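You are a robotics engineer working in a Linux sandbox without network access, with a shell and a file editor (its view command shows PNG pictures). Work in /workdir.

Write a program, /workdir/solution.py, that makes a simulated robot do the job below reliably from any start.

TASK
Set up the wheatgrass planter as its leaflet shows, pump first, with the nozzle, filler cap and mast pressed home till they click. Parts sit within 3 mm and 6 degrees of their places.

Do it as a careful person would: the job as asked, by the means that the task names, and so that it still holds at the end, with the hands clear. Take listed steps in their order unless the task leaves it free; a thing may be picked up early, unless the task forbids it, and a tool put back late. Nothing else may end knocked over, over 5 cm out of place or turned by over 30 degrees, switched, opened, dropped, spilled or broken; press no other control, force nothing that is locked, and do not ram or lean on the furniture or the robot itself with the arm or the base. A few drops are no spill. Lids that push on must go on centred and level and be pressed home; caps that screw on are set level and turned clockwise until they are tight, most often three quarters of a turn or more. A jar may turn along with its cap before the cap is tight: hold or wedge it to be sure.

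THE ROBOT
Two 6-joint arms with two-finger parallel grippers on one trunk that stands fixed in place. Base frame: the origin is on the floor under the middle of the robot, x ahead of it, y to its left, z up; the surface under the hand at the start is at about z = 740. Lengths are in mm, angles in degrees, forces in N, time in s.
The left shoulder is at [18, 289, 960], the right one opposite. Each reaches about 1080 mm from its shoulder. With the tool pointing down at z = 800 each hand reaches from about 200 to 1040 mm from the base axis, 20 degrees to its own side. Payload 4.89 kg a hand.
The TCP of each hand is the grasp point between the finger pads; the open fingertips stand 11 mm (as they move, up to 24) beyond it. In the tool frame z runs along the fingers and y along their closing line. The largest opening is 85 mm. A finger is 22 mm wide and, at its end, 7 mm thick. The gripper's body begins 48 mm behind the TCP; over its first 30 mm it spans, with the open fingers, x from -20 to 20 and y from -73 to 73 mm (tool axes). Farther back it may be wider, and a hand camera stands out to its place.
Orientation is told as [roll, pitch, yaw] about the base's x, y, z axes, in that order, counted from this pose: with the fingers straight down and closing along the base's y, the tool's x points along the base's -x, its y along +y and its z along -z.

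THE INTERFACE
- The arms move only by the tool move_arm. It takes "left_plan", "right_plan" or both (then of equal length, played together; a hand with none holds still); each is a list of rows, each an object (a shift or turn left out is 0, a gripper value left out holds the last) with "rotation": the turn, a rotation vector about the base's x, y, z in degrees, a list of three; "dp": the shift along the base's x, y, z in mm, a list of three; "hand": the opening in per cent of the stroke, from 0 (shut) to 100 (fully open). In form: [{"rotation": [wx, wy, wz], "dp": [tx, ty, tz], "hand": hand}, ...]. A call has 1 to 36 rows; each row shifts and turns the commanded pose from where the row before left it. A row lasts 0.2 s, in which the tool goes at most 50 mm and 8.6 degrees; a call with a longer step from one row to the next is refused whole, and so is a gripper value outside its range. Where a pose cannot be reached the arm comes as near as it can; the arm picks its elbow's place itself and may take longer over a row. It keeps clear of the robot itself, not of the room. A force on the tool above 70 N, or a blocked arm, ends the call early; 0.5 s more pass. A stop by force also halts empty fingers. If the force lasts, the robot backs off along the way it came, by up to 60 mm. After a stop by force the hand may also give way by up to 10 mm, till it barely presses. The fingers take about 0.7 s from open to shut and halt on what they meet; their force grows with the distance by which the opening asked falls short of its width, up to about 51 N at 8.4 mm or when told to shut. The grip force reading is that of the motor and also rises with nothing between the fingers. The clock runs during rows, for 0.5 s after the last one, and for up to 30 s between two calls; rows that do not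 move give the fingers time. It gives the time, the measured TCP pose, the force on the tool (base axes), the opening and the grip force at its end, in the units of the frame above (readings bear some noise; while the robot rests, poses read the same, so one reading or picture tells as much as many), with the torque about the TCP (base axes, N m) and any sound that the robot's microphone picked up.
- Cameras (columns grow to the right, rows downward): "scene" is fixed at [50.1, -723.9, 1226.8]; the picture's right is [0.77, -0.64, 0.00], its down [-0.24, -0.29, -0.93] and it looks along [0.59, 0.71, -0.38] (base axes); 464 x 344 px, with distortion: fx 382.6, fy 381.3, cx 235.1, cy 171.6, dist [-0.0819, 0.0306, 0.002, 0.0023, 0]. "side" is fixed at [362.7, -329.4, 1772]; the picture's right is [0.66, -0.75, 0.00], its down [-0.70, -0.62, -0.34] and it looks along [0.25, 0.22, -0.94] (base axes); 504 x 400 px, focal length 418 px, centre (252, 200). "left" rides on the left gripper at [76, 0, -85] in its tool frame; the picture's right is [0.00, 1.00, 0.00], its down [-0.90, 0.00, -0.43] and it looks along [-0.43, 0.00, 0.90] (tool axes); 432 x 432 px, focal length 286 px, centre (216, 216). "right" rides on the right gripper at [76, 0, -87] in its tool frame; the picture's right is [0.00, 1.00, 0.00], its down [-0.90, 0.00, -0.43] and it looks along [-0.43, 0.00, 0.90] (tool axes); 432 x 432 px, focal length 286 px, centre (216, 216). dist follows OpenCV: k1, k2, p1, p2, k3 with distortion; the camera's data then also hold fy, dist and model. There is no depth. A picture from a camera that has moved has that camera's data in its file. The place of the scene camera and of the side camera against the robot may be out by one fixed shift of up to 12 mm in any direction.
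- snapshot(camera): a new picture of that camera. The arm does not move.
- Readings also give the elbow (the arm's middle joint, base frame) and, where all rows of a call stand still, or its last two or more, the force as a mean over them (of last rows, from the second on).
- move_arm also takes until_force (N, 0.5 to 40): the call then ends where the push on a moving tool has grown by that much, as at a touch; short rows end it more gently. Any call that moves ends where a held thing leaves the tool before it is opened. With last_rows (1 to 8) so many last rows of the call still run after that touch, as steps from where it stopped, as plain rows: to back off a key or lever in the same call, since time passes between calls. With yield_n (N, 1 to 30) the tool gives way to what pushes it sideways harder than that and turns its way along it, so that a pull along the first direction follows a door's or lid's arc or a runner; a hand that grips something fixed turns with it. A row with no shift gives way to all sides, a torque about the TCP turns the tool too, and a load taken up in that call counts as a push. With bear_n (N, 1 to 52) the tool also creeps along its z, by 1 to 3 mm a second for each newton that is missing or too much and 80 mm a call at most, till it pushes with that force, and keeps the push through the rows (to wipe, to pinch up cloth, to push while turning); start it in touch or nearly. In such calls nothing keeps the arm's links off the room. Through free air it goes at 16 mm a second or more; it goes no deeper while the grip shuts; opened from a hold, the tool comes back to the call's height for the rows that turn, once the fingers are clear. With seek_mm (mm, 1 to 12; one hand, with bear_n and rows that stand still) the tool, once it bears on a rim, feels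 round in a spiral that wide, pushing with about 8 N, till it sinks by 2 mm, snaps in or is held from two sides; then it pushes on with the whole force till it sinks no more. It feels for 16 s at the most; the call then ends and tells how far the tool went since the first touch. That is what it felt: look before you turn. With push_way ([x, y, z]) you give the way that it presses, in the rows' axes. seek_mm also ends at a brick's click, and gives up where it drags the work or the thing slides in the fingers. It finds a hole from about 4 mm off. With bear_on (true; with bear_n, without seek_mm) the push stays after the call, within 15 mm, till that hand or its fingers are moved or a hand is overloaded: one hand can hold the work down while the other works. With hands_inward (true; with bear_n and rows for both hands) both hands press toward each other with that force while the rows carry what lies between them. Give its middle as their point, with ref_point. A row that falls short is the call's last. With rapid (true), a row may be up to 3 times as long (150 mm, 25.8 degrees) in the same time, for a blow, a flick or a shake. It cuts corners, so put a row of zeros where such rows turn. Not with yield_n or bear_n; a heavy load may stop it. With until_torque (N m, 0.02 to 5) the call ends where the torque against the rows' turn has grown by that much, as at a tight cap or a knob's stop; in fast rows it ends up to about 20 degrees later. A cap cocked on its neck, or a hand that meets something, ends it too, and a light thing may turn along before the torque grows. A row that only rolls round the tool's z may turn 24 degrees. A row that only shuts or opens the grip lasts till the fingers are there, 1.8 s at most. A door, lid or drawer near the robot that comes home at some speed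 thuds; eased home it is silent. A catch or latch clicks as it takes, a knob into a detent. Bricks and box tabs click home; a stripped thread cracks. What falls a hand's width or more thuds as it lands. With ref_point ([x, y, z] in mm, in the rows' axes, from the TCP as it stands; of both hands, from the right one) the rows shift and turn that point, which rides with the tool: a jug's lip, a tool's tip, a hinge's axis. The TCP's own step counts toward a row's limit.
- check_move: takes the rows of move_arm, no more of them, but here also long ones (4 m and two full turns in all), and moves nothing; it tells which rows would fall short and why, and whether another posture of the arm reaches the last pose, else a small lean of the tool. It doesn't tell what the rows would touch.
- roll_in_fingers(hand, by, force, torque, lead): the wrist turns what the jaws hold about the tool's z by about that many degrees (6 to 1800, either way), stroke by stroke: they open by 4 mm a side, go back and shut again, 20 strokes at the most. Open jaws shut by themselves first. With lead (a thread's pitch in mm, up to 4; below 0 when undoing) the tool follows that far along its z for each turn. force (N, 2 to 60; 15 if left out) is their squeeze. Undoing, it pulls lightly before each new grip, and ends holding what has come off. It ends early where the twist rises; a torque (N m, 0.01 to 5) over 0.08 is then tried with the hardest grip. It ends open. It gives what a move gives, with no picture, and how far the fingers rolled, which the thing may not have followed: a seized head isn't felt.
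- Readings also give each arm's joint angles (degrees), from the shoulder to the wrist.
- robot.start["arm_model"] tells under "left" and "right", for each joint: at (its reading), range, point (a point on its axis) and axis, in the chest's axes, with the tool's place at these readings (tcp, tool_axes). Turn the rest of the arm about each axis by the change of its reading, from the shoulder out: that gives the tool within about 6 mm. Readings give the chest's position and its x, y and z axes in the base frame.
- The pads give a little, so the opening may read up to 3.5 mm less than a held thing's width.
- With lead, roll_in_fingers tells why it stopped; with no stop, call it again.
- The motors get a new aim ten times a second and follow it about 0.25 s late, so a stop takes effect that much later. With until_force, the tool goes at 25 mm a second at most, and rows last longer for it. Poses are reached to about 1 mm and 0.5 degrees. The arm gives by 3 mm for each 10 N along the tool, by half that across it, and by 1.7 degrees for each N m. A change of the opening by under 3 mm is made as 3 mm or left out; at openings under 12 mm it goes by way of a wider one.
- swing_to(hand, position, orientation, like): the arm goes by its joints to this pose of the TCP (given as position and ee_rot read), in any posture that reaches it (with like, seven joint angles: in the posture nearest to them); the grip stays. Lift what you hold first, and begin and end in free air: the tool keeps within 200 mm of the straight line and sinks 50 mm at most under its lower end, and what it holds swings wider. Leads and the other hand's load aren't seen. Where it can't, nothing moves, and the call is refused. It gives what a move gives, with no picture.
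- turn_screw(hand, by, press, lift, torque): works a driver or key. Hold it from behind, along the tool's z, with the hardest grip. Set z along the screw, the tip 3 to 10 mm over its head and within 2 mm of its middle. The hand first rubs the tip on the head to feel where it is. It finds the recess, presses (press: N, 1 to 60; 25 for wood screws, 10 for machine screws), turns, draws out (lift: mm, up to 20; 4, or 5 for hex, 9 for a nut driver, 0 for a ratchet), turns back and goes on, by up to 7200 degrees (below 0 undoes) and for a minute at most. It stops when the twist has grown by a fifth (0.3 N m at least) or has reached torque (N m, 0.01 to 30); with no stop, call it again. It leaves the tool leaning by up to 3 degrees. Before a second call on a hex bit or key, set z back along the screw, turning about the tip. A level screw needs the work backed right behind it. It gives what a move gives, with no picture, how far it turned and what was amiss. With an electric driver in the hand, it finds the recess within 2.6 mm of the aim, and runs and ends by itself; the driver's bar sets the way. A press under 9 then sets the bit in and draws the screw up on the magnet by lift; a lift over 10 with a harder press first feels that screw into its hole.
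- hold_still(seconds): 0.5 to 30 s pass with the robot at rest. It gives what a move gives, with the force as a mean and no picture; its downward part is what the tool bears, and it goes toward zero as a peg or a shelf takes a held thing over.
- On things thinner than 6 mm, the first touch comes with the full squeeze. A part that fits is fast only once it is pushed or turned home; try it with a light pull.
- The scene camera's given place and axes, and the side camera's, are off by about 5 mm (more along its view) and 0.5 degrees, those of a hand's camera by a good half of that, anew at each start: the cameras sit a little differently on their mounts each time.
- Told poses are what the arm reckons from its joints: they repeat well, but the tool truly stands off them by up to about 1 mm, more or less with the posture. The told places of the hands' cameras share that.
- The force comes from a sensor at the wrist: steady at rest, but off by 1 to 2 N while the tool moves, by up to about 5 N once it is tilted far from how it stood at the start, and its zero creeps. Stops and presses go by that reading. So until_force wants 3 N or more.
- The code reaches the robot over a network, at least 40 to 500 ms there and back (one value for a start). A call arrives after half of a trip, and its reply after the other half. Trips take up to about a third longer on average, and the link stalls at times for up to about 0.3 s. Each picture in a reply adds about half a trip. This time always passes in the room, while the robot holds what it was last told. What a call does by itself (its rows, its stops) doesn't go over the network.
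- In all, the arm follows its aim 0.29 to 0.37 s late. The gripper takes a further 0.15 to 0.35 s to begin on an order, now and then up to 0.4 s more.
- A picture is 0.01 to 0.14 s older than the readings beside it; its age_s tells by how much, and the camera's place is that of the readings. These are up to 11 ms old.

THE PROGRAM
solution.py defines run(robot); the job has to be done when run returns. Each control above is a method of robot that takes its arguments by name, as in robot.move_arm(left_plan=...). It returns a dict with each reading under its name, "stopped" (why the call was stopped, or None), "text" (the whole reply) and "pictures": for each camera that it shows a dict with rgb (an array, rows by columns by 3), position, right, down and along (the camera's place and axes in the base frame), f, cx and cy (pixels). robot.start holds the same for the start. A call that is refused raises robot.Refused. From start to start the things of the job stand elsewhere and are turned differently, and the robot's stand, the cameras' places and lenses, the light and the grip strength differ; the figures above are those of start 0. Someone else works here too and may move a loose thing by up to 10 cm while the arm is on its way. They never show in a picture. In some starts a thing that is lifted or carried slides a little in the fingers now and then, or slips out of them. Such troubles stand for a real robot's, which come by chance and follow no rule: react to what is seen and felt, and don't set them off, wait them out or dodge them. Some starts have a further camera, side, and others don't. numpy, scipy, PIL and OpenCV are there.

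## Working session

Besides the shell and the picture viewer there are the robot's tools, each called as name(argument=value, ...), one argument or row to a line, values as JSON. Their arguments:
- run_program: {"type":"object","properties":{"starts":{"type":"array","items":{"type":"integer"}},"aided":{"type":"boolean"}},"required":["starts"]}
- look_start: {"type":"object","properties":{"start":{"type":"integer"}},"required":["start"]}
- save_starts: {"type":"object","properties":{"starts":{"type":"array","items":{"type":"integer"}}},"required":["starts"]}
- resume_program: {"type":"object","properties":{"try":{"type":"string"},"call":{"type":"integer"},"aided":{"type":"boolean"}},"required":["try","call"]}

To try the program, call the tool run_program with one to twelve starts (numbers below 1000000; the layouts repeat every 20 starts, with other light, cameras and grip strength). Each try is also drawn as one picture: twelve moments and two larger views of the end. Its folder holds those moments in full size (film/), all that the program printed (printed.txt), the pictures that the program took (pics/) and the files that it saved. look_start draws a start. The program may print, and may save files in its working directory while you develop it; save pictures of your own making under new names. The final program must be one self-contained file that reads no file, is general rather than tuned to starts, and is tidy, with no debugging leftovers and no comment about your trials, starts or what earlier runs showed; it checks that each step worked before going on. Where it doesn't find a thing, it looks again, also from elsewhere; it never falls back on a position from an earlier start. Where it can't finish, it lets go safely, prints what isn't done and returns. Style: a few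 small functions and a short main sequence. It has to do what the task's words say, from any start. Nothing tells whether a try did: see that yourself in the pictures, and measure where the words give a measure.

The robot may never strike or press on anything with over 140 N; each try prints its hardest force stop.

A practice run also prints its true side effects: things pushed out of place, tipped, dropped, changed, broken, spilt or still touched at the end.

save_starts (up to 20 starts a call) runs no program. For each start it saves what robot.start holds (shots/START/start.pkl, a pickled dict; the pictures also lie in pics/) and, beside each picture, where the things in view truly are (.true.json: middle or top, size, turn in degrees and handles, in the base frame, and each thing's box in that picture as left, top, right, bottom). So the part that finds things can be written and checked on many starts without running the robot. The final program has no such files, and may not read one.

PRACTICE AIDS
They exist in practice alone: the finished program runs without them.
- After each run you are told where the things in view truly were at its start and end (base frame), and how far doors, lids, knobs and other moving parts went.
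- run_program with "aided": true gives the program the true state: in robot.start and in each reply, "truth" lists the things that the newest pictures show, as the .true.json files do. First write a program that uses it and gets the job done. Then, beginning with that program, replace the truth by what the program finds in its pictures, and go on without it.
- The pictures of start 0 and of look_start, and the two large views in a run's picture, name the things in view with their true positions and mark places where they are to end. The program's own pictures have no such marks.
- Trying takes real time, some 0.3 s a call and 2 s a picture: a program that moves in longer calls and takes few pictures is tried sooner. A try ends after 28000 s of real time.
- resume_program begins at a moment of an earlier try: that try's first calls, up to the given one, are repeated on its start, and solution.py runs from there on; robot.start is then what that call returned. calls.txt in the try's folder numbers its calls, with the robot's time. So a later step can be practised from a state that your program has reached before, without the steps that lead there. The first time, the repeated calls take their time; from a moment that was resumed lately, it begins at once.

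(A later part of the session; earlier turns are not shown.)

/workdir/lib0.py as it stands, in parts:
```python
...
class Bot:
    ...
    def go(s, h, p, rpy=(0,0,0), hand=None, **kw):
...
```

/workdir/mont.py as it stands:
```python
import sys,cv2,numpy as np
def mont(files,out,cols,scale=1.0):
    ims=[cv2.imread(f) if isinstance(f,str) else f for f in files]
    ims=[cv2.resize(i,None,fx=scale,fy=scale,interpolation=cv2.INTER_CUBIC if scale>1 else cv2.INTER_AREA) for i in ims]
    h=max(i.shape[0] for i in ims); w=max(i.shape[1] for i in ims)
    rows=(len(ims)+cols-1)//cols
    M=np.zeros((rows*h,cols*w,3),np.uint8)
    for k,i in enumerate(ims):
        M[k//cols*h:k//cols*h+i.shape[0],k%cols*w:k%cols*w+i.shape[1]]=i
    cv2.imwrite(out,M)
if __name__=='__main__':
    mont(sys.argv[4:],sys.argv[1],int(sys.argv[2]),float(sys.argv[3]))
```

run_program(
  starts=[0],
)

```text
start 0: the program ran to its end; ended at 173 s after 108 calls; force stops 0; side effects: none; picture: runs/004_start0/film.png
truly, at the start (base frame, mm): black water pump middle [916.0, -299.0, 759.0], turned 27.0 degrees; teal planter deck middle [785.0, 3.0, 755.0], turned -89.0 degrees; black net pot middle [468.0, 34.0, 761.0], turned 0.0 degrees; brown seed pod middle [779.0, -173.0, 764.0], turned -129.0 degrees; clear dome middle [474.0, -30.0, 757.0], turned -103.0 degrees; black net pot middle [445.0, -251.0, 761.0], turned 84.0 degrees; brown seed pod middle [453.0, -172.0, 764.0], turned 107.0 degrees; clear dome middle [611.0, 273.0, 757.0], turned -12.0 degrees; black net pot middle [537.0, -279.0, 761.0], turned -142.0 degrees; brown seed pod middle [634.0, -190.0, 764.0], turned 69.0 degrees; clear dome middle [462.0, 145.0, 757.0], turned 100.0 degrees; black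 net pot middle [736.0, -244.0, 761.0], turned 17.0 degrees; brown seed pod middle [740.0, -310.0, 764.0], turned -84.0 degrees; clear dome middle [565.0, 199.0, 757.0], turned -98.0 degrees; red level float middle [677.0, -279.0, 767.0], turned -80.0 degrees; white lamp hood middle [794.0, 298.0, 750.0], turned -180.0 degrees
truly, at the end (base frame, mm): black water pump middle [915.0, -299.0, 759.0], turned 27.0 degrees; teal planter deck middle [785.0, 3.0, 755.0], turned -89.0 degrees; black net pot middle [468.0, 34.0, 761.0], turned 0.0 degrees; brown seed pod middle [779.0, -173.0, 764.0], turned -129.0 degrees; clear dome middle [474.0, -30.0, 757.0], turned -103.0 degrees; black net pot middle [444.0, -251.0, 761.0], turned 84.0 degrees; brown seed pod middle [453.0, -171.0, 764.0], turned 106.0 degrees; clear dome middle [611.0, 273.0, 757.0], turned -12.0 degrees; black net pot middle [537.0, -279.0, 761.0], turned -142.0 degrees; brown seed pod middle [634.0, -190.0, 764.0], turned 69.0 degrees; clear dome middle [462.0, 145.0, 757.0], turned 100.0 degrees; black net pot middle [736.0, -244.0, 761.0], turned 17.0 degrees; brown seed pod middle [740.0, -310.0, 764.0], turned -84.0 degrees; clear dome middle [565.0, 199.0, 757.0], turned -98.0 degrees; red level float middle [676.0, -278.0, 767.0], turned -81.0 degrees; white lamp hood middle [794.0, 298.0, 750.0], turned -180.0 degrees
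.6, -251.7, 899.1] [-0.3, 0.0, 0.3] None 107.3
right [ 445 -251  785] (0, 0, 0) -> [444.7, -250.9, 785.2] [0.1, 0.1, -0.2] None 108.7
grip 33 45.6 51.1 110.8
right [ 445 -251  900] (0, 0, 0) -> [445.2, -251.2, 899.7] [0.1, 0.0, -0.2] None 112.2
right [ 500 -150  950] (0, 0, 90) -> [500.2, -149.7, 950.0] [0.0, 0.2, 90.1] None 115.5
right [ 500 -150  950] (0, -50, 90) -> [500.6, -150.1, 949.8] [-0.4, -50.2, 90.6] None 117.9
right [ 445 -251  900] (0, 0, 0) -> [444.8, -251.2, 901.0] [-0.1, 0.0, 0.1] None 121.4
right [ 445.  -251.   785.5] (0, 0, 0) -> [444.4, -250.8, 785.4] [-0.1, 0.1, -0.3] None 122.8
grip 60 60.0 0.1 124.5
right [ 445 -251  900] (0, 0, 0) -> [445.5, -250.5, 899.8] [0.0, -0.4, 0.2] None 125.9
right [ 453 -172  900] (0, 0, 0) -> [453.2, -171.7, 899.8] [-0.3, 0.5, -0.4] None 127.1
right [ 453 -172  782] (0, 0, 0) -> [452.8, -173.0, 782.2] [0.2, 0.1, 0.2] None 128.4
grip 22 25.2 17.3 130.8
right [ 453 -172  900] (0, 0, 0) -> [452.9, -171.8, 900.1] [0.0, 0.0, 0.2] None 132.3
right [ 500 -150  950] (0, 0, 90) -> [499.5, -149.8, 950.3] [0.3, -0.2, 89.8] None 135.6
right [ 500 -150  950] (0, -50, 90) -> [500.5, -150.3, 950.1] [-0.4, -50.1, 90.1] None 137.9
right [ 453 -172  900] (0, 0, 0) -> [452.6, -172.3, 900.3] [0.1, 0.0, 0.1] None 141.5
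right [ 453.  -172.   782.5] (0, 0, 0) -> [452.4, -171.3, 782.4] [0.1, 0.0, 0.1] None 142.8
grip 45 44.9 0.1 144.8
right [ 453 -172  900] (0, 0, 0) -> [453.1, -172.6, 899.5] [0.1, -0.1, 0.1] None 146.2
left [ 500  150 1020] (0, -64.5, -90) -> [499.8, 150.4, 1019.2] [-0.2, -64.5, -89.9] None 149.1
right [474 -30 900] (0, 0, 90) -> [473.7, -30.1, 900.5] [0.2, 0.2, 90.0] None 152.3
right [474 -30 768] (0, 0, 90) -> [473.6, -30.1, 767.8] [0.0, -0.2, 89.9] None 153.8
grip 39 41.2 19.0 156.4
right [474 -30 900] (0, 0, 90) -> [474.1, -29.4, 899.6] [0.0, 0.0, 90.4] None 157.9
right [ 500 -150  950] (0, 0, 90) -> [500.5, -150.2, 950.4] [0.1, 0.0, 89.9] None 159.7
left [500.  -70.8 961.4] (0, -64.5, -90) -> [500.2, -71.1, 960.5] [0.2, -64.3, -90.1] None 161.6
right [ 500 -150  950] (0, -50, 90) -> [499.6, -150.0, 950.3] [-0.1, -49.8, 90.1] None 164.1
left [ 500  150 1020] (0, -64.5, -90) -> [498.8, 149.8, 1020.2] [0.5, -64.6, -90.2] None 166.2
right [474 -30 900] (0, 0, 90) -> [473.8, -30.0, 900.6] [0.0, -0.1, 89.8] None 168.4
right [474.  -30.  768.5] (0, 0, 90) -> [474.0, -30.5, 768.1] [0.0, -0.2, 89.8] None 170.0
grip 60 60.8 0.0 171.7
right [474 -30 900] (0, 0, 90) -> [473.8, -30.6, 899.9] [0.2, 0.1, 89.8] None 173.3
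```

```bash
cd /workdir; grep grip runs/004_start0/printed.txt; ls runs/004_start0/pics/*.png | xargs -n1 basename | tr '\n' ' '; python3 - <<'E'
import glob,cv2
from mont import mont
F=sorted(glob.glob('runs/004_start0/pics/*left.png'))[2:]
mont([cv2.imread(f)[150:290,146:286][::-1,::-1].copy() for f in F],'v/a.png',5,2.5)
F=sorted(glob.glob('runs/004_start0/pics/*right.png'))[1:]
mont([cv2.imread(f)[172:432,96:336].copy() for f in F],'v/b.png',6,1.2)
E
```

```text
grip 23 25.9 18.0 13.0
grip 45 45.1 0.0 32.6
grip 17 21.6 17.7 40.5
grip 40 40.4 0.1 57.1
grip 26 29.2 18.7 66.8
grip 45 44.9 0.0 80.3
grip 20 22.3 17.8 88.3
grip 42 42.4 0.1 104.0
grip 33 45.6 51.1 110.8
grip 60 60.0 0.1 124.5
grip 22 25.2 17.3 130.8
grip 45 44.9 0.1 144.8
grip 39 41.2 19.0 156.4
grip 60 60.8 0.0 171.7
000_left.png 000_right.png 000_scene.png 000_side.png 004_left.png 007_right.png 011_right.png 013_left.png 016_left.png 019_left.png 028_right.png 032_right.png 035_left.png 037_left.png 047_right.png 050_right.png 053_left.png 055_left.png 064_right.png 068_right.png 071_left.png 073_left.png 082_right.png 086_right.png 088_left.png 090_left.png 099_right.png 102_right.png 105_left.png 107_left.png 117_right.png 120_right.png 124_left.png 125_left.png 127_left.png 
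```

View /workdir/v/a.png

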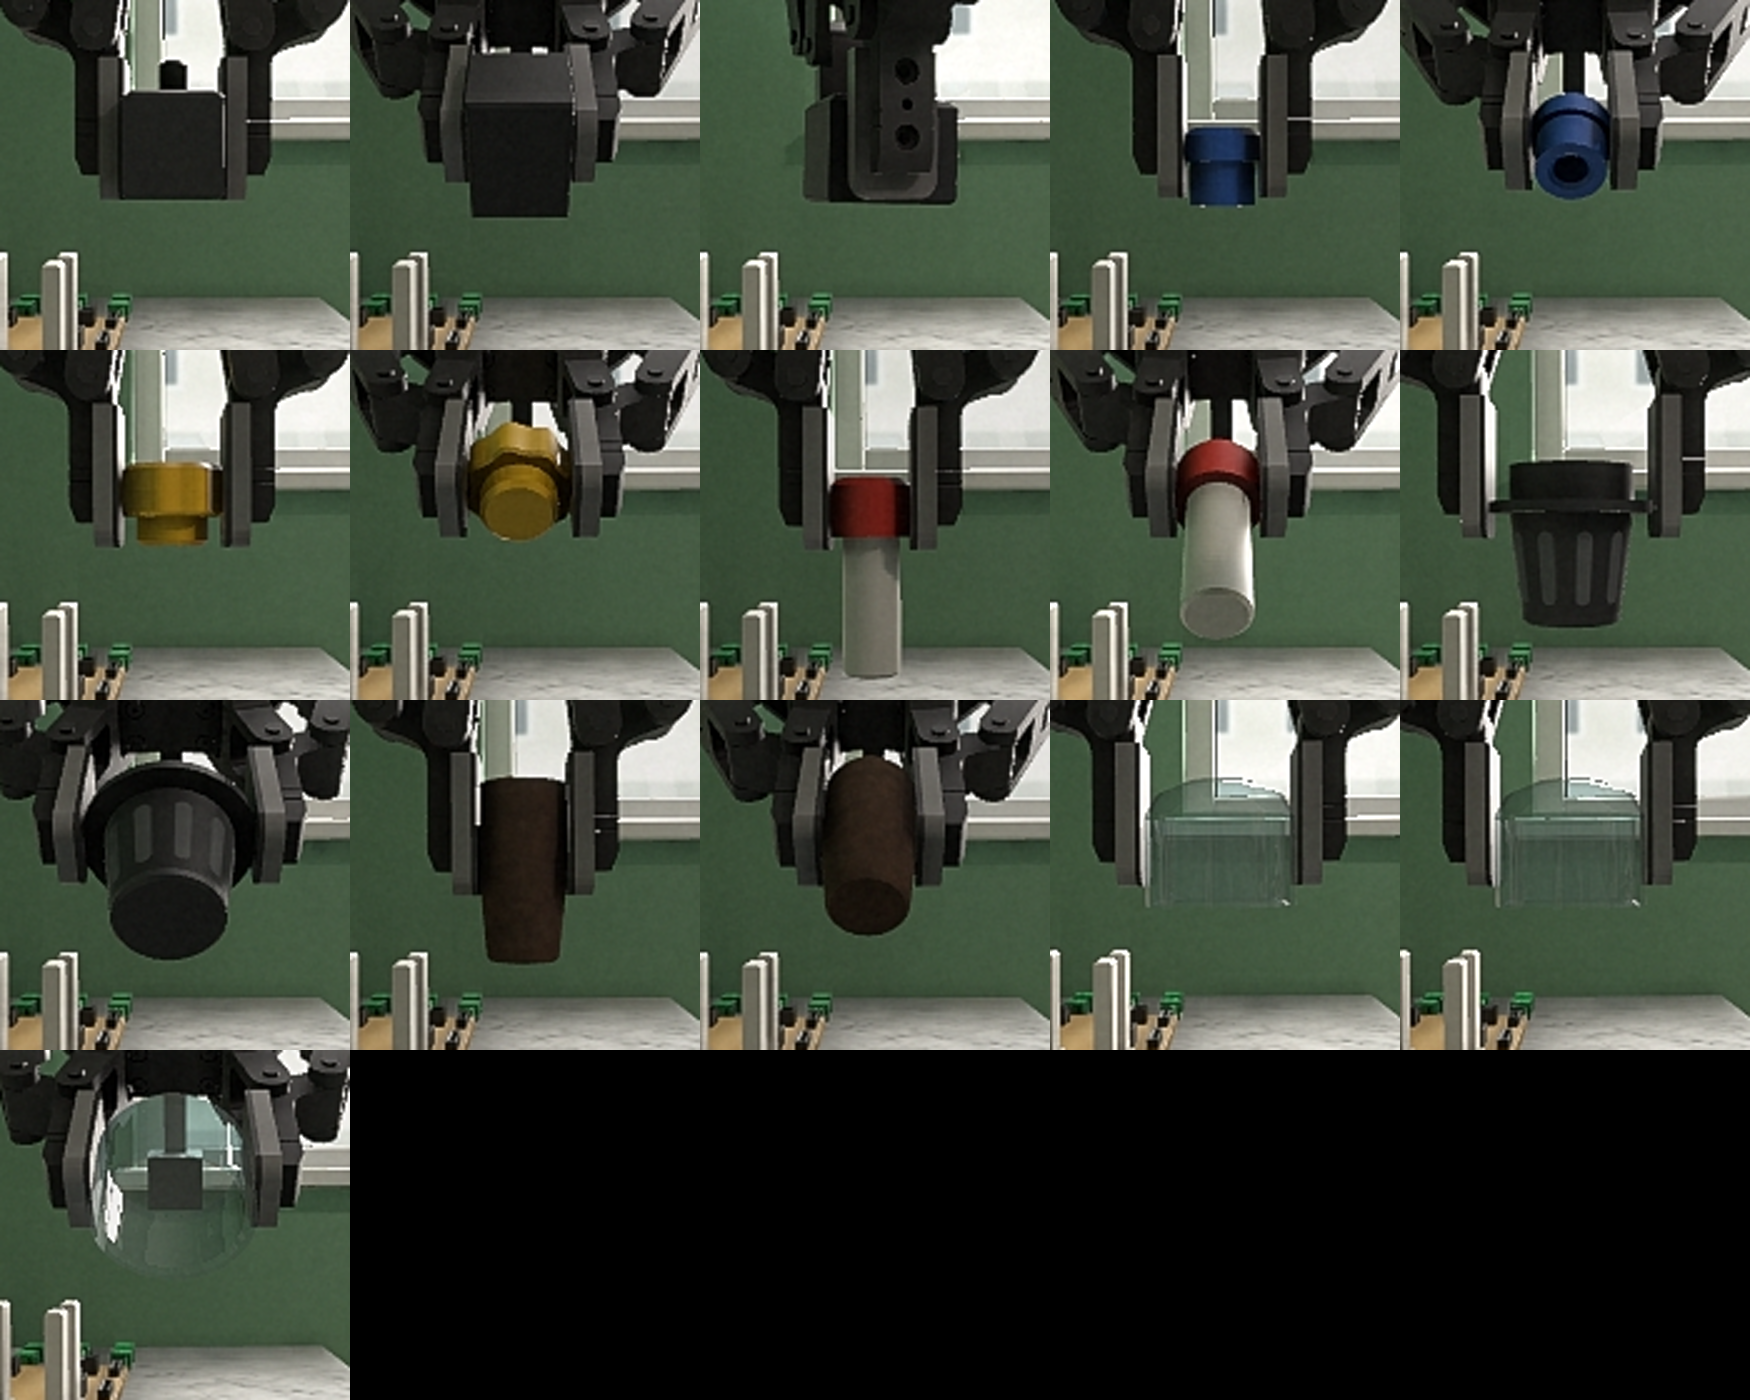

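View /workdir/v/b.png

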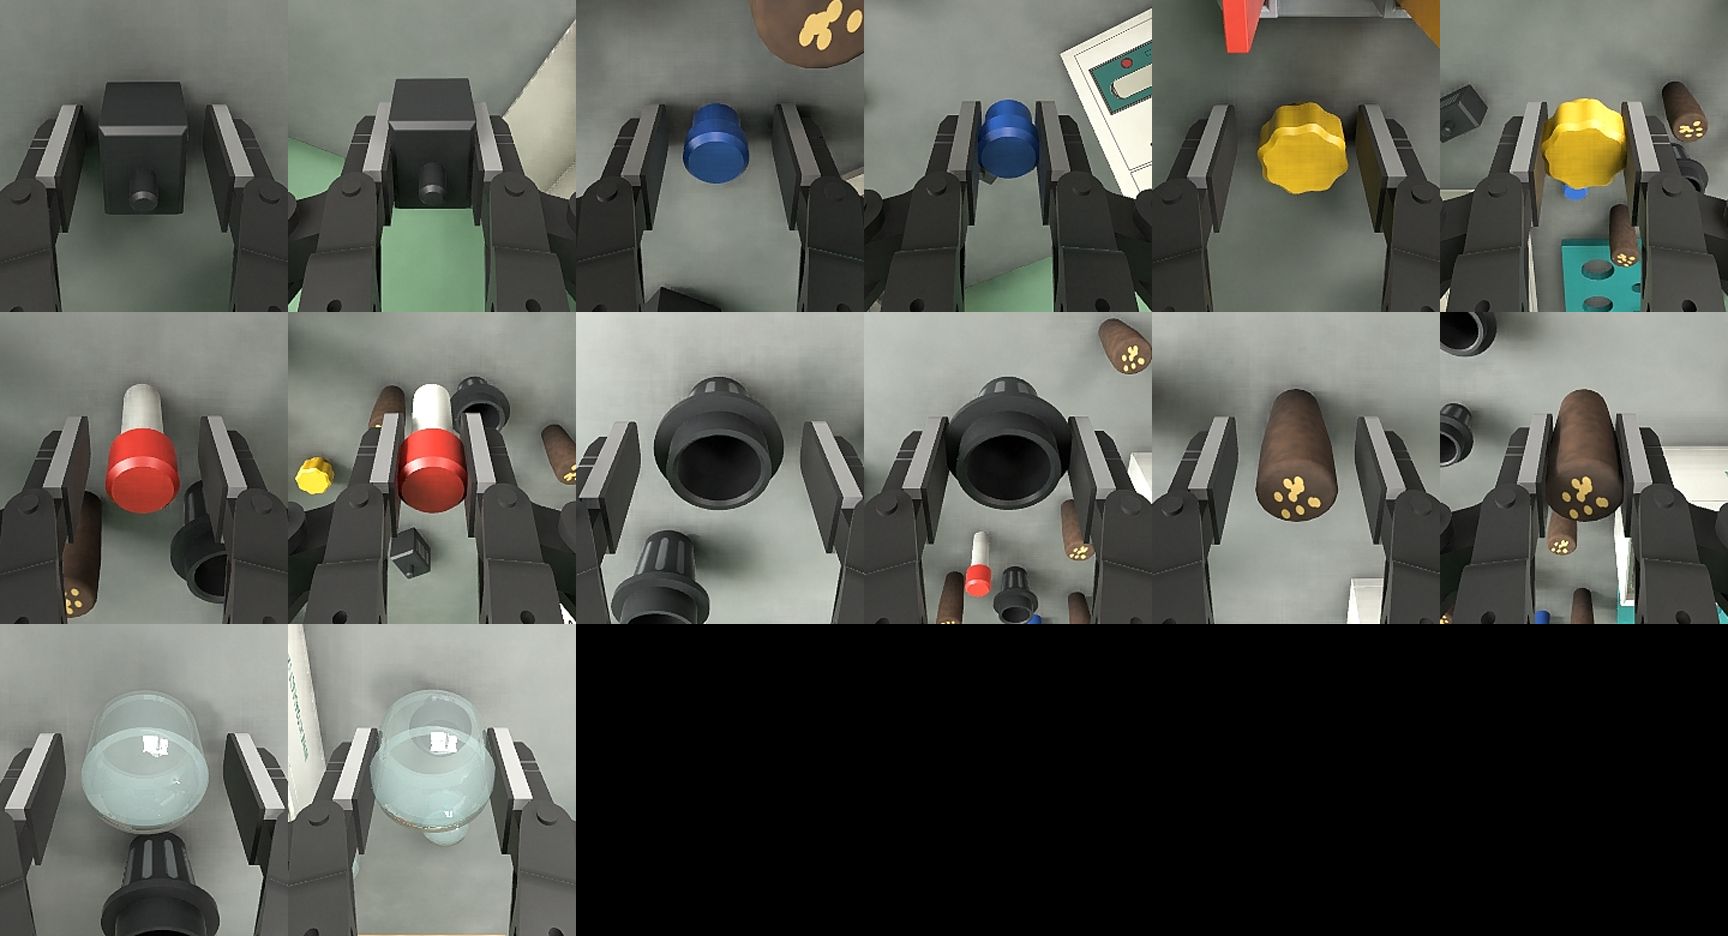

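```bash
cd /workdir
cat > proto.py <<'E'
def tip(w): return 11+np.sqrt(57**2-(w/2-6)**2)-43.8
def brief(b,h,tag):
    L=b.last
    extra={k:v for k,v in L.items() if not k.startswith(('left_','right_','chest','left j','right j')) and k not in('text','pictures','truth','time','stopped')}
    print('  ',tag,L[h+'_position'],L[h+'_ee_rot'],'F',L[h+'_ft_force'],'T',L[h+'_ft_torque'],'w',L[h+'_grip_width'],L[h+'_finger_force'],L['stopped'],extra,'t',L['time'])
def mv(b,h,tag,rows,**kw):
    b.last=b.r.move_arm(**{h+'_plan':rows},**kw); brief(b,h,tag)
def grip(b,h,w): mv(b,h,'grip %.0f'%w,[dict(hand=max(w,0)/.85)])
def exact(b,h,p,rpy):
    for i in range(3):
        b.go(h,p,rpy)
        if np.linalg.norm((np.array(b.last[h+'_position'])-p)[:2])<.3: break
def pick(b,h,x,y,ztip,yaw,w,sq,up=900):
    z=740+ztip+tip(w)
    b.go(h,[x,y,up],(0,0,yaw),hand=(w+16)/.85)
    exact(b,h,[x,y,z],(0,0,yaw))
    grip(b,h,w-sq)
    b.go(h,[x,y,max(up,z+60)],(0,0,yaw)); mv(b,h,'held',[{}]*3)
    b.r.snapshot(camera=h)
    return z-740
def put(b,h,x,y,zbot,off,yaw,w,drop,press=0,up=920):
    b.go(h,[x,y,up],(0,0,yaw))
    exact(b,h,[x,y,zbot+off],(0,0,yaw))
    b.r.snapshot(camera=h)
    n=int(drop/4)+1
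    mv(b,h,'touch',[dict(dp=[0,0,-drop/n])]*n,until_force=5)
    print('   bottom at',b.last[h+'_position'][2]-off)
    if press:
        mv(b,h,'seek',[{}]*10,bear_n=press,seek_mm=4)
        print('   bottom at',b.last[h+'_position'][2]-off); print(b.last['text'][-600:])
    grip(b,h,w+7)
    b.go(h,[x,y,up],(0,0,yaw))
    r=b.r.snapshot(camera=h)
    print('   TRUTH',[(t['name'],t['centre'],t['yaw'],t['tilt'],t['foot_top_z']) for t in r['truth'] if np.hypot(t['centre'][0]-x,t['centre'][1]-y)<45])
def run(robot):
    b=Bot(robot); X,Y=624.9,.5
    b.go('left',[450,420,1020],(0,0,0))
    print(robot.check_move(right_plan=[dict(dp=[500,0,-200],rotation=[0,0,0])]))
    print(robot.check_move(right_plan=[dict(dp=[100,0,-100],rotation=[0,0,0])]))
    h='right'
    o=pick(b,h,916,-299,12,-63,36,6); put(b,h,X-24,Y,760,o,0,36,25)
    o=pick(b,h,823,-221,7,-30,21.5,9); put(b,h,X-24,Y,788,o,0,21.5,25,45)
    o=pick(b,h,753,2.7,12,90.5,10,10); put(b,h,X-32,Y,816,o,90,10,22)
    for (x,y),ty in zip(((445,-251),(537,-279)),(-96,-32)):
        o=pick(b,h,x,y,35,0,34.7,3); put(b,h,X+14,Y+ty,815,o,0,34.7,45)
    for (x,y),ty in zip(((453,-172),(634,-190)),(-96,-32)):
        o=pick(b,h,x,y,38,90,25,2); put(b,h,X+14,Y+ty,828,o,0,25,55)
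    o=pick(b,h,677,-279,41,0,22.4,3); put(b,h,X-32,Y-64,815,o,0,22.4,50,10)
    o=pick(b,h,812.5,-378.8,11,90,29,9); put(b,h,X-32,Y+64,815,o,0,29,20,45)
    b.go(h,[450,-420,1020],(0,0,0))
    h='left'
    for (x,y),ty in zip(((462,145),(565,199)),(-96,-32)):
        o=pick(b,h,x,y,10,0,41.5,3); put(b,h,X+14,Y+ty,840,o,0,41.5,35,8)
    b.go(h,[600,188,1000],(0,0,0))
    o=pick(b,h,713,188.5,105,6.5,24,9,up=1000); put(b,h,X+69,Y,812,o,0,24,80,45,up=1000)
    o=pick(b,h,794.3,264.6,5,-90,29,9,up=1000); put(b,h,X+69,Y,930,o,0,29,60,10,up=1000)
    b.go(h,[450,300,1020],(0,0,0))
E
cat lib0.py proto.py > solution.py
```

```text
(no output)
```

run_program(
  starts=[0],
  aided=true,
)

```text
start 0: the program ran to its end; ended at 372 s after 226 calls; force stops 0; side effects: none; picture: runs/005_start0/film.png
truly, at the start (base frame, mm): black water pump middle [916.0, -299.0, 759.0], turned 27.0 degrees; teal planter deck middle [785.0, 3.0, 755.0], turned -89.0 degrees; black net pot middle [468.0, 34.0, 761.0], turned 0.0 degrees; brown seed pod middle [779.0, -173.0, 764.0], turned -129.0 degrees; clear dome middle [474.0, -30.0, 757.0], turned -103.0 degrees; black net pot middle [445.0, -251.0, 761.0], turned 84.0 degrees; brown seed pod middle [453.0, -172.0, 764.0], turned 107.0 degrees; clear dome middle [611.0, 273.0, 757.0], turned -12.0 degrees; black net pot middle [537.0, -279.0, 761.0], turned -142.0 degrees; brown seed pod middle [634.0, -190.0, 764.0], turned 69.0 degrees; clear dome middle [462.0, 145.0, 757.0], turned 100.0 degrees; black net pot middle [736.0, -244.0, 761.0], turned 17.0 degrees; brown seed pod middle [740.0, -310.0, 764.0], turned -84.0 degrees; clear dome middle [565.0, 199.0, 757.0], turned -98.0 degrees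; red level float middle [677.0, -279.0, 767.0], turned -80.0 degrees; white lamp hood middle [794.0, 298.0, 750.0], turned -180.0 degrees
truly, at the end (base frame, mm): black water pump middle [599.0, -4.0, 764.0], turned 91.0 degrees; teal planter deck middle [623.0, -4.0, 817.0], turned -90.0 degrees; black net pot middle [468.0, 34.0, 761.0], turned 0.0 degrees; brown seed pod middle [779.0, -173.0, 764.0], turned -129.0 degrees; clear dome middle [474.0, -30.0, 757.0], turned -103.0 degrees; black net pot middle [637.0, -99.0, 801.0], turned 85.0 degrees; brown seed pod middle [637.0, -99.0, 807.0], turned 10.0 degrees; clear dome middle [611.0, 273.0, 757.0], turned -12.0 degrees; black net pot middle [638.0, -37.0, 801.0], turned -141.0 degrees; brown seed pod middle [637.0, -36.0, 807.0], turned -20.0 degrees; clear dome middle [637.0, -98.0, 830.0], turned 101.0 degrees; black net pot middle [736.0, -244.0, 761.0], turned 17.0 degrees; brown seed pod middle [740.0, -310.0, 764.0], turned -84.0 degrees; clear dome middle [638.0, -36.0, 830.0], turned -97.0 degrees; red level float middle [592.0, -67.0, 799.0], turned -79.0 degrees; white lamp hood middle [796.0, 298.0, 750.0], turned -180.0 degrees
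]
left [ 794.3  264.6 1000. ] (0, 0, -90) -> [794.7, 264.7, 999.1] [-0.3, 0.0, -90.1] None 334.4
left [794.3 264.6 768.6] (0, 0, -90) -> [793.9, 264.7, 768.8] [0.1, 0.1, -90.1] None 336.3
left [794.3 264.6 768.6] (0, 0, -90) -> [794.1, 264.8, 769.1] [0.1, 0.1, -90.0] None 337.3
   grip 20 [794.0, 264.7, 769.1] [0.1, 0.1, -90.0] F [-0.4, -0.4, 0.2] T [0.07, -0.1, 0.02] w 28.8 40.9 None {} t 339.1
left [ 794.3  264.6 1000. ] (0, 0, -90) -> [794.3, 264.6, 916.4] [0.2, 0.1, -90.0] stopped in row 4 (left hand): the held thing left the tool; the commanded pose is now the measured one 340.6
   held [794.4, 264.5, 916.5] [0.1, 0.1, -90.0] F [-0.3, -0.1, -0.4] T [0.03, -0.05, -0.02] w 19.6 0.0 None {} t 341.9
left [6.939e+02 5.000e-01 1.000e+03] (0, 0, 0) -> [693.4, 0.6, 1000.0] [0.3, 0.2, 0.0] None 345.2
left [6.939e+02 5.000e-01 9.586e+02] (0, 0, 0) -> [693.7, 0.7, 959.3] [-0.1, -0.1, -0.1] None 346.4
   touch [693.8, 0.7, 935.3] [-0.1, -0.1, -0.1] F [-0.2, -0.5, 1.1] T [0.06, -0.02, 0.01] w 19.9 0.1 stopped in row 9 (left hand): the force on the tool changed by as much as was asked; the commanded pose now lies on the row's line, as far along as the tool got {'stopped in row 9 (left hand)': "the force on the tool changed by as much as was asked; the commanded pose now lies on the row's line, as far along as the tool got"} t 348.9
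   bottom at 906.7373350523593
   seek [693.5, -0.8, 934.5] [-0.3, -0.5, 0.9] F [-0.3, -1.3, 9.2] T [-0.05, -0.03, 0.0] w 19.9 1.3 None {'the left tool went since the first touch': [-0.4, -0.8, -0.3]} t 366.3
   bottom at 905.9373350523593
 24.3]
left_elbow: [305.0, 305.9, 1288.0]
right_position: [450.2, -420.3, 1019.8]
right_ee_rot: [-0.1, 0.0, 0.3]
right_ft_force: [0.3, 0.5, -0.2]
right_mean force: [0.38, 0.48, 0.07]
right_ft_torque: [-0.08, 0.04, 0.0]
right_grip_width: 35.5
right_finger_force: 0.0
right_joint angles: [-20.1, -15.0, 0.0, 121.1, 106.2, 90.1, -20.4]
right_elbow: [-40.9, -376.2, 1371.1]
left joints allow a turn about the tool's z of: [190.0, -150.0]
the left tool went since the first touch: [-0.4, -0.8, -0.3]
chest position: [-0.2, 0.1, 960.0]
chest axes: [[1.0, 0.0, 0.0002], [0.0, 1.0, 0.0], [-0.0002, 0.0, 1.0]]
   grip 36 [693.6, -0.9, 934.8] [-0.4, -0.5, 0.9] F [-0.3, -0.6, 0.0] T [0.11, -0.05, 0.0] w 36.0 0.1 None {} t 368.1
left [6.939e+02 5.000e-01 1.000e+03] (0, 0, 0) -> [693.4, 2.0, 995.3] [0.3, 0.3, -0.9] None 369.2
   TRUTH []
left [ 450  300 1020] (0, 0, 0) -> [450.0, 299.4, 1020.1] [-0.2, 0.1, 0.0] None 372.2
```

```bash
cd /workdir; grep -vE "^(left|right)[ _]|^chest|^$" runs/005_start0/printed.txt | sed -e "s/{'stopped in row.*}//" -e 's/the force on the tool changed by as much as was asked; the commanded pose now lies on the row.s line, as far along as the tool got/TOUCH/' -e 's/stopped in row/row/' | grep -v "   held" | cut -c1-330
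```

```text
{'stopped': None, 'text': 'right hand would fall short: row 1 (row 1: joint 3 at its end (1 is at the shoulder); short by 100.0 mm and 0.0 degrees; no clear posture reaches the last pose from here)', 'right hand would fall short': 'row 1 (row 1: joint 3 at its end (1 is at the shoulder); short by 100.0 mm and 0.0 degrees; no cle
{'stopped': None, 'text': 'every row is in reach', 'every row is in reach': '', 'truth': [{'name': 'black water pump', 'centre': [916.0, -299.0, 759.0], 'size': [36.0, 26.0, 38.0], 'yaw': 27.0, 'tilt': 0, 'foot_top_z': [740.0, 778.0]}, {'name': 'teal planter deck', 'centre': [785.0, 3.0, 755.0], 'size': [270.0, 102.0, 30.0], 'ya
   grip 30 [915.4, -298.9, 774.6] [0.0, -0.1, -63.0] F [0.4, 0.4, 0.0] T [-0.06, 0.03, 0.02] w 36.0 30.3 None {} t 10.4
   touch [600.4, 0.2, 784.6] [-0.1, -0.1, 0.0] F [0.1, -0.1, 0.8] T [-0.02, 0.06, 0.03] w 36.0 29.6 row 6 (right hand): TOUCH  t 21.9
   bottom at 749.6774731369799
   grip 43 [600.4, 0.2, 784.6] [-0.1, -0.1, 0.0] F [0.4, 0.5, 0.8] T [-0.07, 0.05, 0.02] w 42.8 0.1 None {} t 23.3
   TRUTH [('black water pump', [601.0, 0.0, 764.0], 90.0, 0, [745.0, 783.0])]
   grip 12 [823.3, -221.2, 771.1] [0.3, 0.1, -30.0] F [0.6, 0.5, -0.1] T [-0.08, 0.08, 0.01] w 12.0 0.0 None {} t 32.3
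   touch [599.9, 0.6, 797.3] [0.0, 0.1, -0.1] F [0.5, 0.2, 1.5] T [-0.07, 0.09, 0.03] w 12.0 0.0 row 7 (right hand): TOUCH  t 43.5
   bottom at 766.2982614702684
   seek [597.7, -2.8, 797.4] [-0.5, 0.0, -1.2] F [4.4, 0.4, 9.1] T [-0.03, -0.15, -0.02] w 12.0 0.2 None {'the right tool went since the first touch': [-2.5, -3.4, 0.1]} t 60.9
   bottom at 766.3982614702684
, -19.9]
the right tool went since the first touch: [-2.5, -3.4, 0.1]
   grip 28 [597.6, -2.9, 797.4] [-0.5, -0.1, -1.3] F [0.1, 0.4, 0.1] T [-0.06, 0.02, 0.0] w 28.1 0.0 None {} t 62.7
   TRUTH [('black water pump', [601.0, 0.0, 764.0], 91.0, 0, [745.0, 783.0])]
   grip 0 [751.1, 2.6, 774.3] [0.0, 0.0, 90.4] F [3.2, 0.3, 1.5] T [-0.02, 0.33, 0.01] w 10.0 50.4 None {} t 72.7
   touch [593.0, 0.2, 836.0] [0.1, 0.0, 90.4] F [0.1, 0.5, 0.0] T [0.1, 0.06, 0.05] w 10.0 50.4 row 6 (right hand): TOUCH  t 83.2
   bottom at 799.8087726049
   grip 17 [593.1, 0.2, 836.0] [0.1, 0.0, 90.4] F [0.5, 0.3, 0.4] T [-0.05, 0.07, 0.01] w 17.2 0.1 None {} t 84.5
   TRUTH [('black water pump', [600.0, 0.0, 764.0], 91.0, 0, [745.0, 783.0]), ('teal planter deck', [625.0, 1.0, 817.0], -90.0, 0, [802.0, 832.0])]
   grip 32 [445.0, -250.9, 798.5] [0.1, 0.0, 0.1] F [0.2, 0.5, -0.2] T [-0.07, 0.02, 0.01] w 34.0 18.2 None {} t 93.9
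   touch [638.7, -95.4, 838.8] [0.1, 0.0, 0.1] F [0.8, 0.4, 0.7] T [-0.05, 0.1, 0.01] w 34.0 18.4 row 11 (right hand): TOUCH  t 105.2
   bottom at 780.741450967645
   grip 42 [638.6, -95.5, 838.9] [0.1, 0.0, 0.1] F [0.2, 0.2, -0.1] T [-0.04, 0.04, 0.02] w 41.5 0.0 None {} t 107.0
   TRUTH [('black net pot', [638.0, -95.0, 801.0], 84.0, 0, [780.0, 823.0])]
   grip 32 [536.7, -279.8, 798.2] [-0.3, 0.0, 0.1] F [-0.2, 0.7, 0.5] T [-0.11, -0.03, 0.01] w 34.0 18.9 None {} t 115.2
   touch [640.0, -32.2, 838.2] [-0.1, 0.2, 0.1] F [0.8, 0.1, 1.1] T [-0.01, 0.08, 0.02] w 34.0 19.1 row 12 (right hand): TOUCH  t 126.6
   bottom at 780.1414509676451
   grip 42 [639.9, -32.2, 838.2] [-0.1, 0.2, 0.1] F [0.4, 0.5, 0.6] T [-0.08, 0.06, 0.02] w 42.4 0.1 None {} t 127.9
   TRUTH [('teal planter deck', [625.0, 1.0, 817.0], -90.0, 0, [802.0, 832.0]), ('black net pot', [640.0, -31.0, 801.0], -142.0, 0, [780.0, 823.0])]
   grip 23 [452.5, -172.4, 802.0] [-0.3, -0.2, 90.0] F [0.7, 1.1, 0.3] T [-0.15, 0.1, 0.0] w 25.2 17.4 None {} t 137.8
   touch [638.8, -95.5, 847.1] [-0.2, -0.1, -0.1] F [0.8, 0.4, 0.8] T [-0.05, 0.14, 0.03] w 24.8 17.0 row 13 (right hand): TOUCH  t 148.3
   bottom at 785.271826799728
   grip 32 [638.8, -95.5, 847.1] [-0.2, -0.1, -0.1] F [0.5, 0.8, 0.2] T [-0.11, 0.08, 0.03] w 31.9 0.1 None {} t 149.7
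   TRUTH [('black net pot', [638.0, -94.0, 801.0], 84.0, 0, [780.0, 823.0]), ('brown seed pod', [638.0, -95.0, 807.0], 9.0, 0, [783.0, 832.0])]
   grip 23 [634.1, -189.6, 801.8] [0.0, -0.4, 90.0] F [0.1, 0.3, 0.2] T [-0.04, 0.01, 0.02] w 25.2 17.7 None {} t 159.1
   touch [638.8, -30.5, 847.4] [0.2, -0.2, 0.3] F [0.4, 0.6, 0.6] T [-0.08, 0.06, 0.01] w 25.2 17.3 row 14 (right hand): TOUCH  t 171.5
   bottom at 785.571826799728
   grip 32 [638.9, -30.5, 847.4] [0.2, -0.2, 0.3] F [0.5, 0.7, 0.3] T [-0.1, 0.07, 0.01] w 31.9 0.0 None {} t 172.9
   TRUTH [('teal planter deck', [625.0, 1.0, 817.0], -90.0, 0, [802.0, 832.0]), ('black net pot', [639.0, -30.0, 801.0], -142.0, 0, [780.0, 823.0]), ('brown seed pod', [638.0, -29.0, 807.0], -21.0, 0, [783.0, 832.0])]
   grip 19 [677.0, -278.8, 805.6] [0.0, 0.0, 0.0] F [0.1, 0.6, 0.0] T [-0.11, 0.03, 0.01] w 22.8 19.6 None {} t 181.0
   touch [593.6, -63.7, 837.3] [-0.1, 0.0, 0.0] F [0.2, 0.8, 1.2] T [-0.12, 0.02, 0.01] w 22.8 20.1 row 13 (right hand): TOUCH  t 192.5
   bottom at 772.3376885601017
   seek [593.7, -67.4, 836.9] [0.7, -0.3, 0.1] F [-0.4, 0.6, 1.2] T [-0.21, 0.11, 0.0] w 22.8 19.6 row 10 (right hand): it sank and bears again, or is held from two sides; the commanded pose is now the measured one {'the right tool went since the first touch': [0.4, -3.9, -0.2], 'stopped in row 10 (right hand)': 'it sank and bea
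   bottom at 771.9376885601017
ce: [-0.4, 0.6, 1.2]
the right tool went since the first touch: [0.4, -3.9, -0.2]
row 10 (right hand): it sank and bears again, or is held from two sides; the commanded pose is now the measured one
   grip 29 [594.5, -66.4, 837.1] [0.7, -0.3, 0.1] F [0.8, 0.8, -0.3] T [-0.12, 0.12, 0.0] w 30.0 0.1 None {} t 200.6
   TRUTH [('red level float', [594.0, -66.0, 799.0], -79.0, 0, [772.0, 826.0])]
   grip 20 [812.9, -378.3, 774.5] [0.2, -0.2, 89.9] F [0.3, 1.3, 0.3] T [-0.2, 0.04, 0.01] w 29.2 49.8 None {} t 211.0
   touch [593.7, 64.9, 844.5] [0.1, -0.1, -0.2] F [0.5, 1.0, 1.4] T [-0.12, 0.04, 0.01] w 29.2 50.0 row 4 (right hand): TOUCH  t 222.2
   bottom at 809.9373350523593
   seek [593.5, 60.8, 836.4] [-0.5, 0.1, -0.2] F [-0.7, 0.9, 1.7] T [-0.06, -0.05, 0.01] w 29.2 50.5 row 10 (right hand): it sank and bears again, or is held from two sides; the commanded pose is now the measured one {'the right tool went since the first touch': [-0.1, -4.0, -7.9], 'heard': 'snap', 'stopped in row 10 (right hand
   bottom at 801.8373350523593
ht_mean force: [-1.18, 0.34, 10.76]
the right tool went since the first touch: [-0.1, -4.0, -7.9]
heard: snap
row 10 (right hand): it sank and bears again, or is held from two sides; the commanded pose is now the measured one
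   grip 36 [593.6, 60.8, 836.5] [-0.5, 0.1, -0.2] F [-0.2, 0.6, 0.1] T [-0.09, -0.03, 0.01] w 35.5 0.0 None {} t 230.9
   TRUTH []
   grip 38 [461.7, 145.0, 772.4] [0.1, 0.3, 0.0] F [0.1, -0.2, 0.2] T [0.04, 0.0, 0.0] w 41.2 19.9 None {} t 243.8
   touch [639.7, -95.2, 855.6] [-0.3, -0.1, 0.2] F [0.1, -0.1, 0.5] T [0.02, -0.01, 0.0] w 41.2 19.6 row 7 (left hand): TOUCH  t 254.5
   bottom at 823.3415083751834
   seek [637.5, -96.0, 845.0] [0.0, -0.4, 0.2] F [-0.4, -0.9, 0.6] T [0.0, 0.03, 0.01] w 41.2 19.7 row 10 (left hand): it sank and bears again, or is held from two sides; the commanded pose is now the measured one {'the left tool went since the first touch': [-2.2, -0.9, -10.2], 'stopped in row 10 (left hand)': 'it sank and bear
   bottom at 812.7415083751833
t_ft_force: [0.4, 0.7, 0.1]
the left tool went since the first touch: [-2.2, -0.9, -10.2]
row 10 (left hand): it sank and bears again, or is held from two sides; the commanded pose is now the measured one
   grip 48 [637.5, -96.0, 845.1] [0.0, -0.4, 0.3] F [-0.1, -0.4, 0.1] T [0.06, -0.01, 0.01] w 48.8 0.1 None {} t 260.9
   TRUTH [('black net pot', [638.0, -96.0, 801.0], 85.0, 0, [780.0, 823.0]), ('brown seed pod', [639.0, -97.0, 807.0], 10.0, 0, [783.0, 832.0]), ('clear dome', [638.0, -96.0, 830.0], 100.0, 0, [813.0, 847.0])]
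   grip 38 [565.1, 198.8, 772.4] [0.0, -0.2, -0.1] F [-0.2, -0.8, 2.7] T [0.05, 0.07, 0.01] w 41.5 19.2 None {} t 268.7
   touch [638.8, -31.5, 845.3] [0.1, -0.5, 0.0] F [-0.2, -0.1, 1.2] T [-0.02, -0.05, 0.0] w 41.5 19.4 row 9 (left hand): TOUCH  t 279.8
   bottom at 813.0415083751833
   seek [638.0, -35.9, 845.2] [0.3, -0.6, 1.7] F [-0.4, 0.6, 0.2] T [0.07, 0.05, -0.02] w 41.5 19.4 row 10 (left hand): it sank and bears again, or is held from two sides; the commanded pose is now the measured one {'the left tool went since the first touch': [-0.9, -4.5, -0.1], 'stopped in row 10 (left hand)': 'it sank and bear
   bottom at 812.9415083751834
t_ft_force: [0.2, 0.7, 0.9]
the left tool went since the first touch: [-0.9, -4.5, -0.1]
row 10 (left hand): it sank and bears again, or is held from two sides; the commanded pose is now the measured one
   grip 48 [638.2, -35.9, 845.2] [0.3, -0.7, 1.7] F [-0.2, -0.1, -0.3] T [0.02, -0.03, -0.01] w 48.8 0.0 None {} t 287.6
   TRUTH [('teal planter deck', [623.0, -3.0, 817.0], -90.0, 0, [802.0, 832.0]), ('black net pot', [638.0, -36.0, 801.0], -142.0, 0, [780.0, 823.0]), ('brown seed pod', [638.0, -35.0, 807.0], -20.0, 0, [783.0, 832.0]), ('clear dome', [638.0, -36.0, 830.0], -97.0, 0, [813.0, 847.0])]
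   grip 15 [713.3, 187.9, 869.5] [0.1, -0.3, 6.2] F [-0.1, -0.6, 0.3] T [0.11, -0.04, -0.01] w 24.0 41.3 None {} t 297.3
   touch [694.6, -0.2, 928.5] [0.0, 0.1, 0.0] F [0.1, -1.1, -0.7] T [-0.06, 0.03, -0.04] w 24.0 41.0 row 6 (left hand): TOUCH  t 306.2
   bottom at 799.6166691169265
   seek [693.4, -5.7, 897.3] [1.5, -0.6, 0.4] F [1.7, 8.2, 8.7] T [0.56, -0.25, -0.06] w 24.0 41.1 None {'the left tool went since the first touch': [-0.6, -5.6, -0.6]} t 326.8
   bottom at 768.4166691169264
the left tool went since the first touch: [-0.6, -5.6, -0.6]
   grip 31 [693.3, -5.7, 897.4] [1.4, -0.6, 0.4] F [-0.3, 0.3, 0.1] T [-0.03, -0.03, -0.01] w 30.8 0.0 None {} t 329.5
   TRUTH []
   grip 20 [794.0, 264.7, 769.1] [0.1, 0.1, -90.0] F [-0.4, -0.4, 0.2] T [0.07, -0.1, 0.02] w 28.8 40.9 None {} t 339.1
   touch [693.8, 0.7, 935.3] [-0.1, -0.1, -0.1] F [-0.2, -0.5, 1.1] T [0.06, -0.02, 0.01] w 19.9 0.1 row 9 (left hand): TOUCH  t 348.9
   bottom at 906.7373350523593
   seek [693.5, -0.8, 934.5] [-0.3, -0.5, 0.9] F [-0.3, -1.3, 9.2] T [-0.05, -0.03, 0.0] w 19.9 1.3 None {'the left tool went since the first touch': [-0.4, -0.8, -0.3]} t 366.3
   bottom at 905.9373350523593
 24.3]
the left tool went since the first touch: [-0.4, -0.8, -0.3]
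   grip 36 [693.6, -0.9, 934.8] [-0.4, -0.5, 0.9] F [-0.3, -0.6, 0.0] T [0.11, -0.05, 0.0] w 36.0 0.1 None {} t 368.1
   TRUTH []
```

View /workdir/runs/005_start0/film.png

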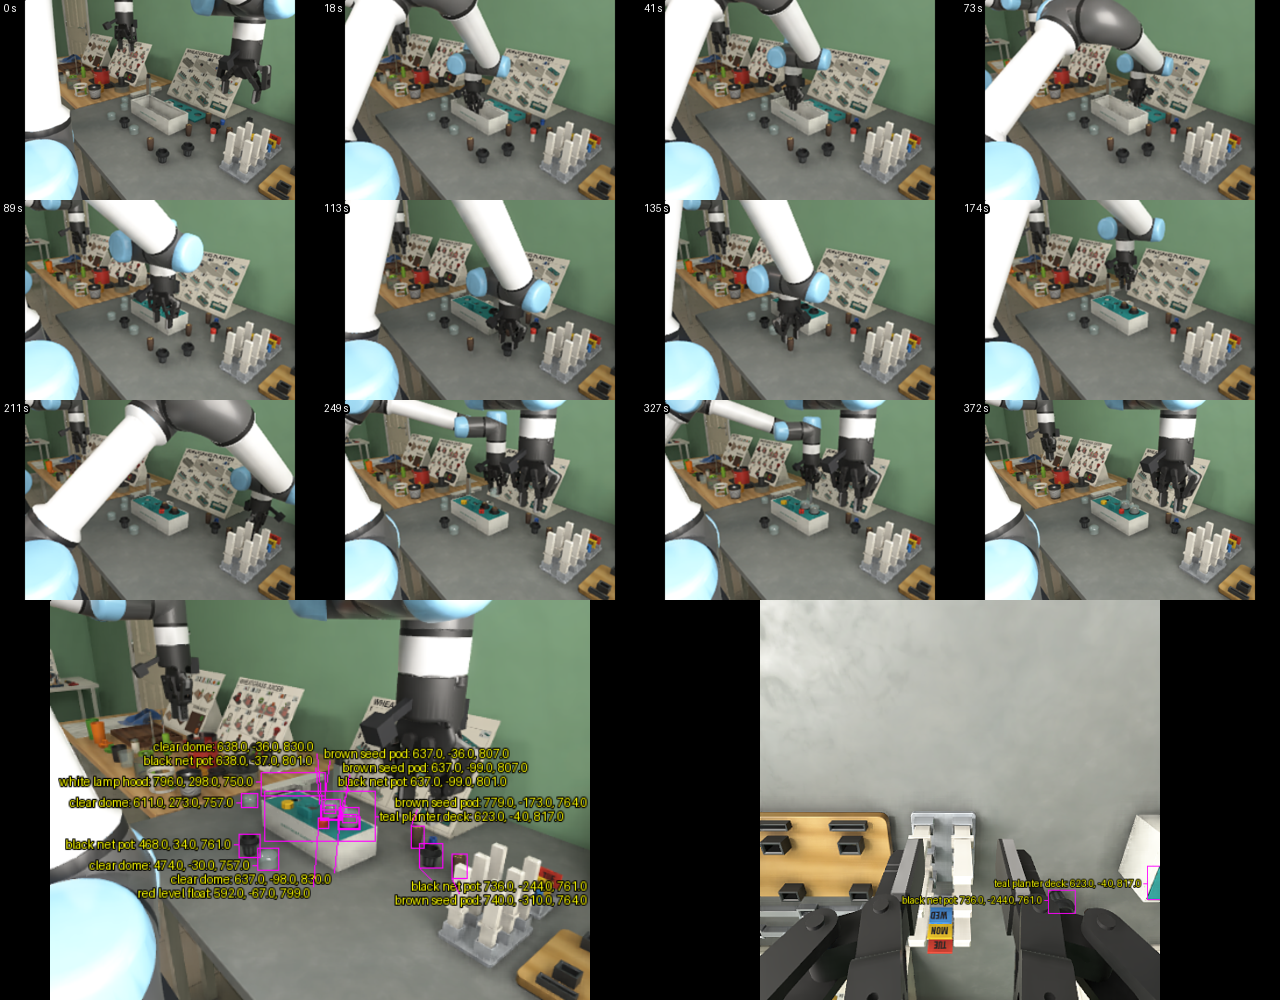

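```bash
cd /workdir
ls runs/005_start0/pics/*.png | xargs -n1 basename | tr '\n' ' '; python3 - <<'E'
import glob,cv2
from mont import mont
R=sorted(glob.glob('runs/005_start0/pics/*right.png'))[1:]
L=sorted(glob.glob('runs/005_start0/pics/*left.png'))[1:]
mont([R[1],R[2],R[3],R[7],R[8],R[10],R[22],R[25],L[4],L[7],L[8],L[9]],'v/a.png',4,1)
E
```

```text
000_left.png 000_right.png 000_scene.png 000_side.png 013_right.png 019_right.png 024_right.png 034_right.png 040_right.png 046_right.png 056_right.png 062_right.png 067_right.png 077_right.png 083_right.png 088_right.png 097_right.png 103_right.png 108_right.png 117_right.png 121_right.png 125_right.png 134_right.png 140_right.png 145_right.png 153_right.png 158_right.png 164_right.png 173_right.png 178_right.png 184_right.png 194_left.png 200_left.png 205_left.png 213_left.png 218_left.png 224_left.png 234_left.png 238_left.png 244_left.png 251_left.png 255_left.png 261_left.png 
```

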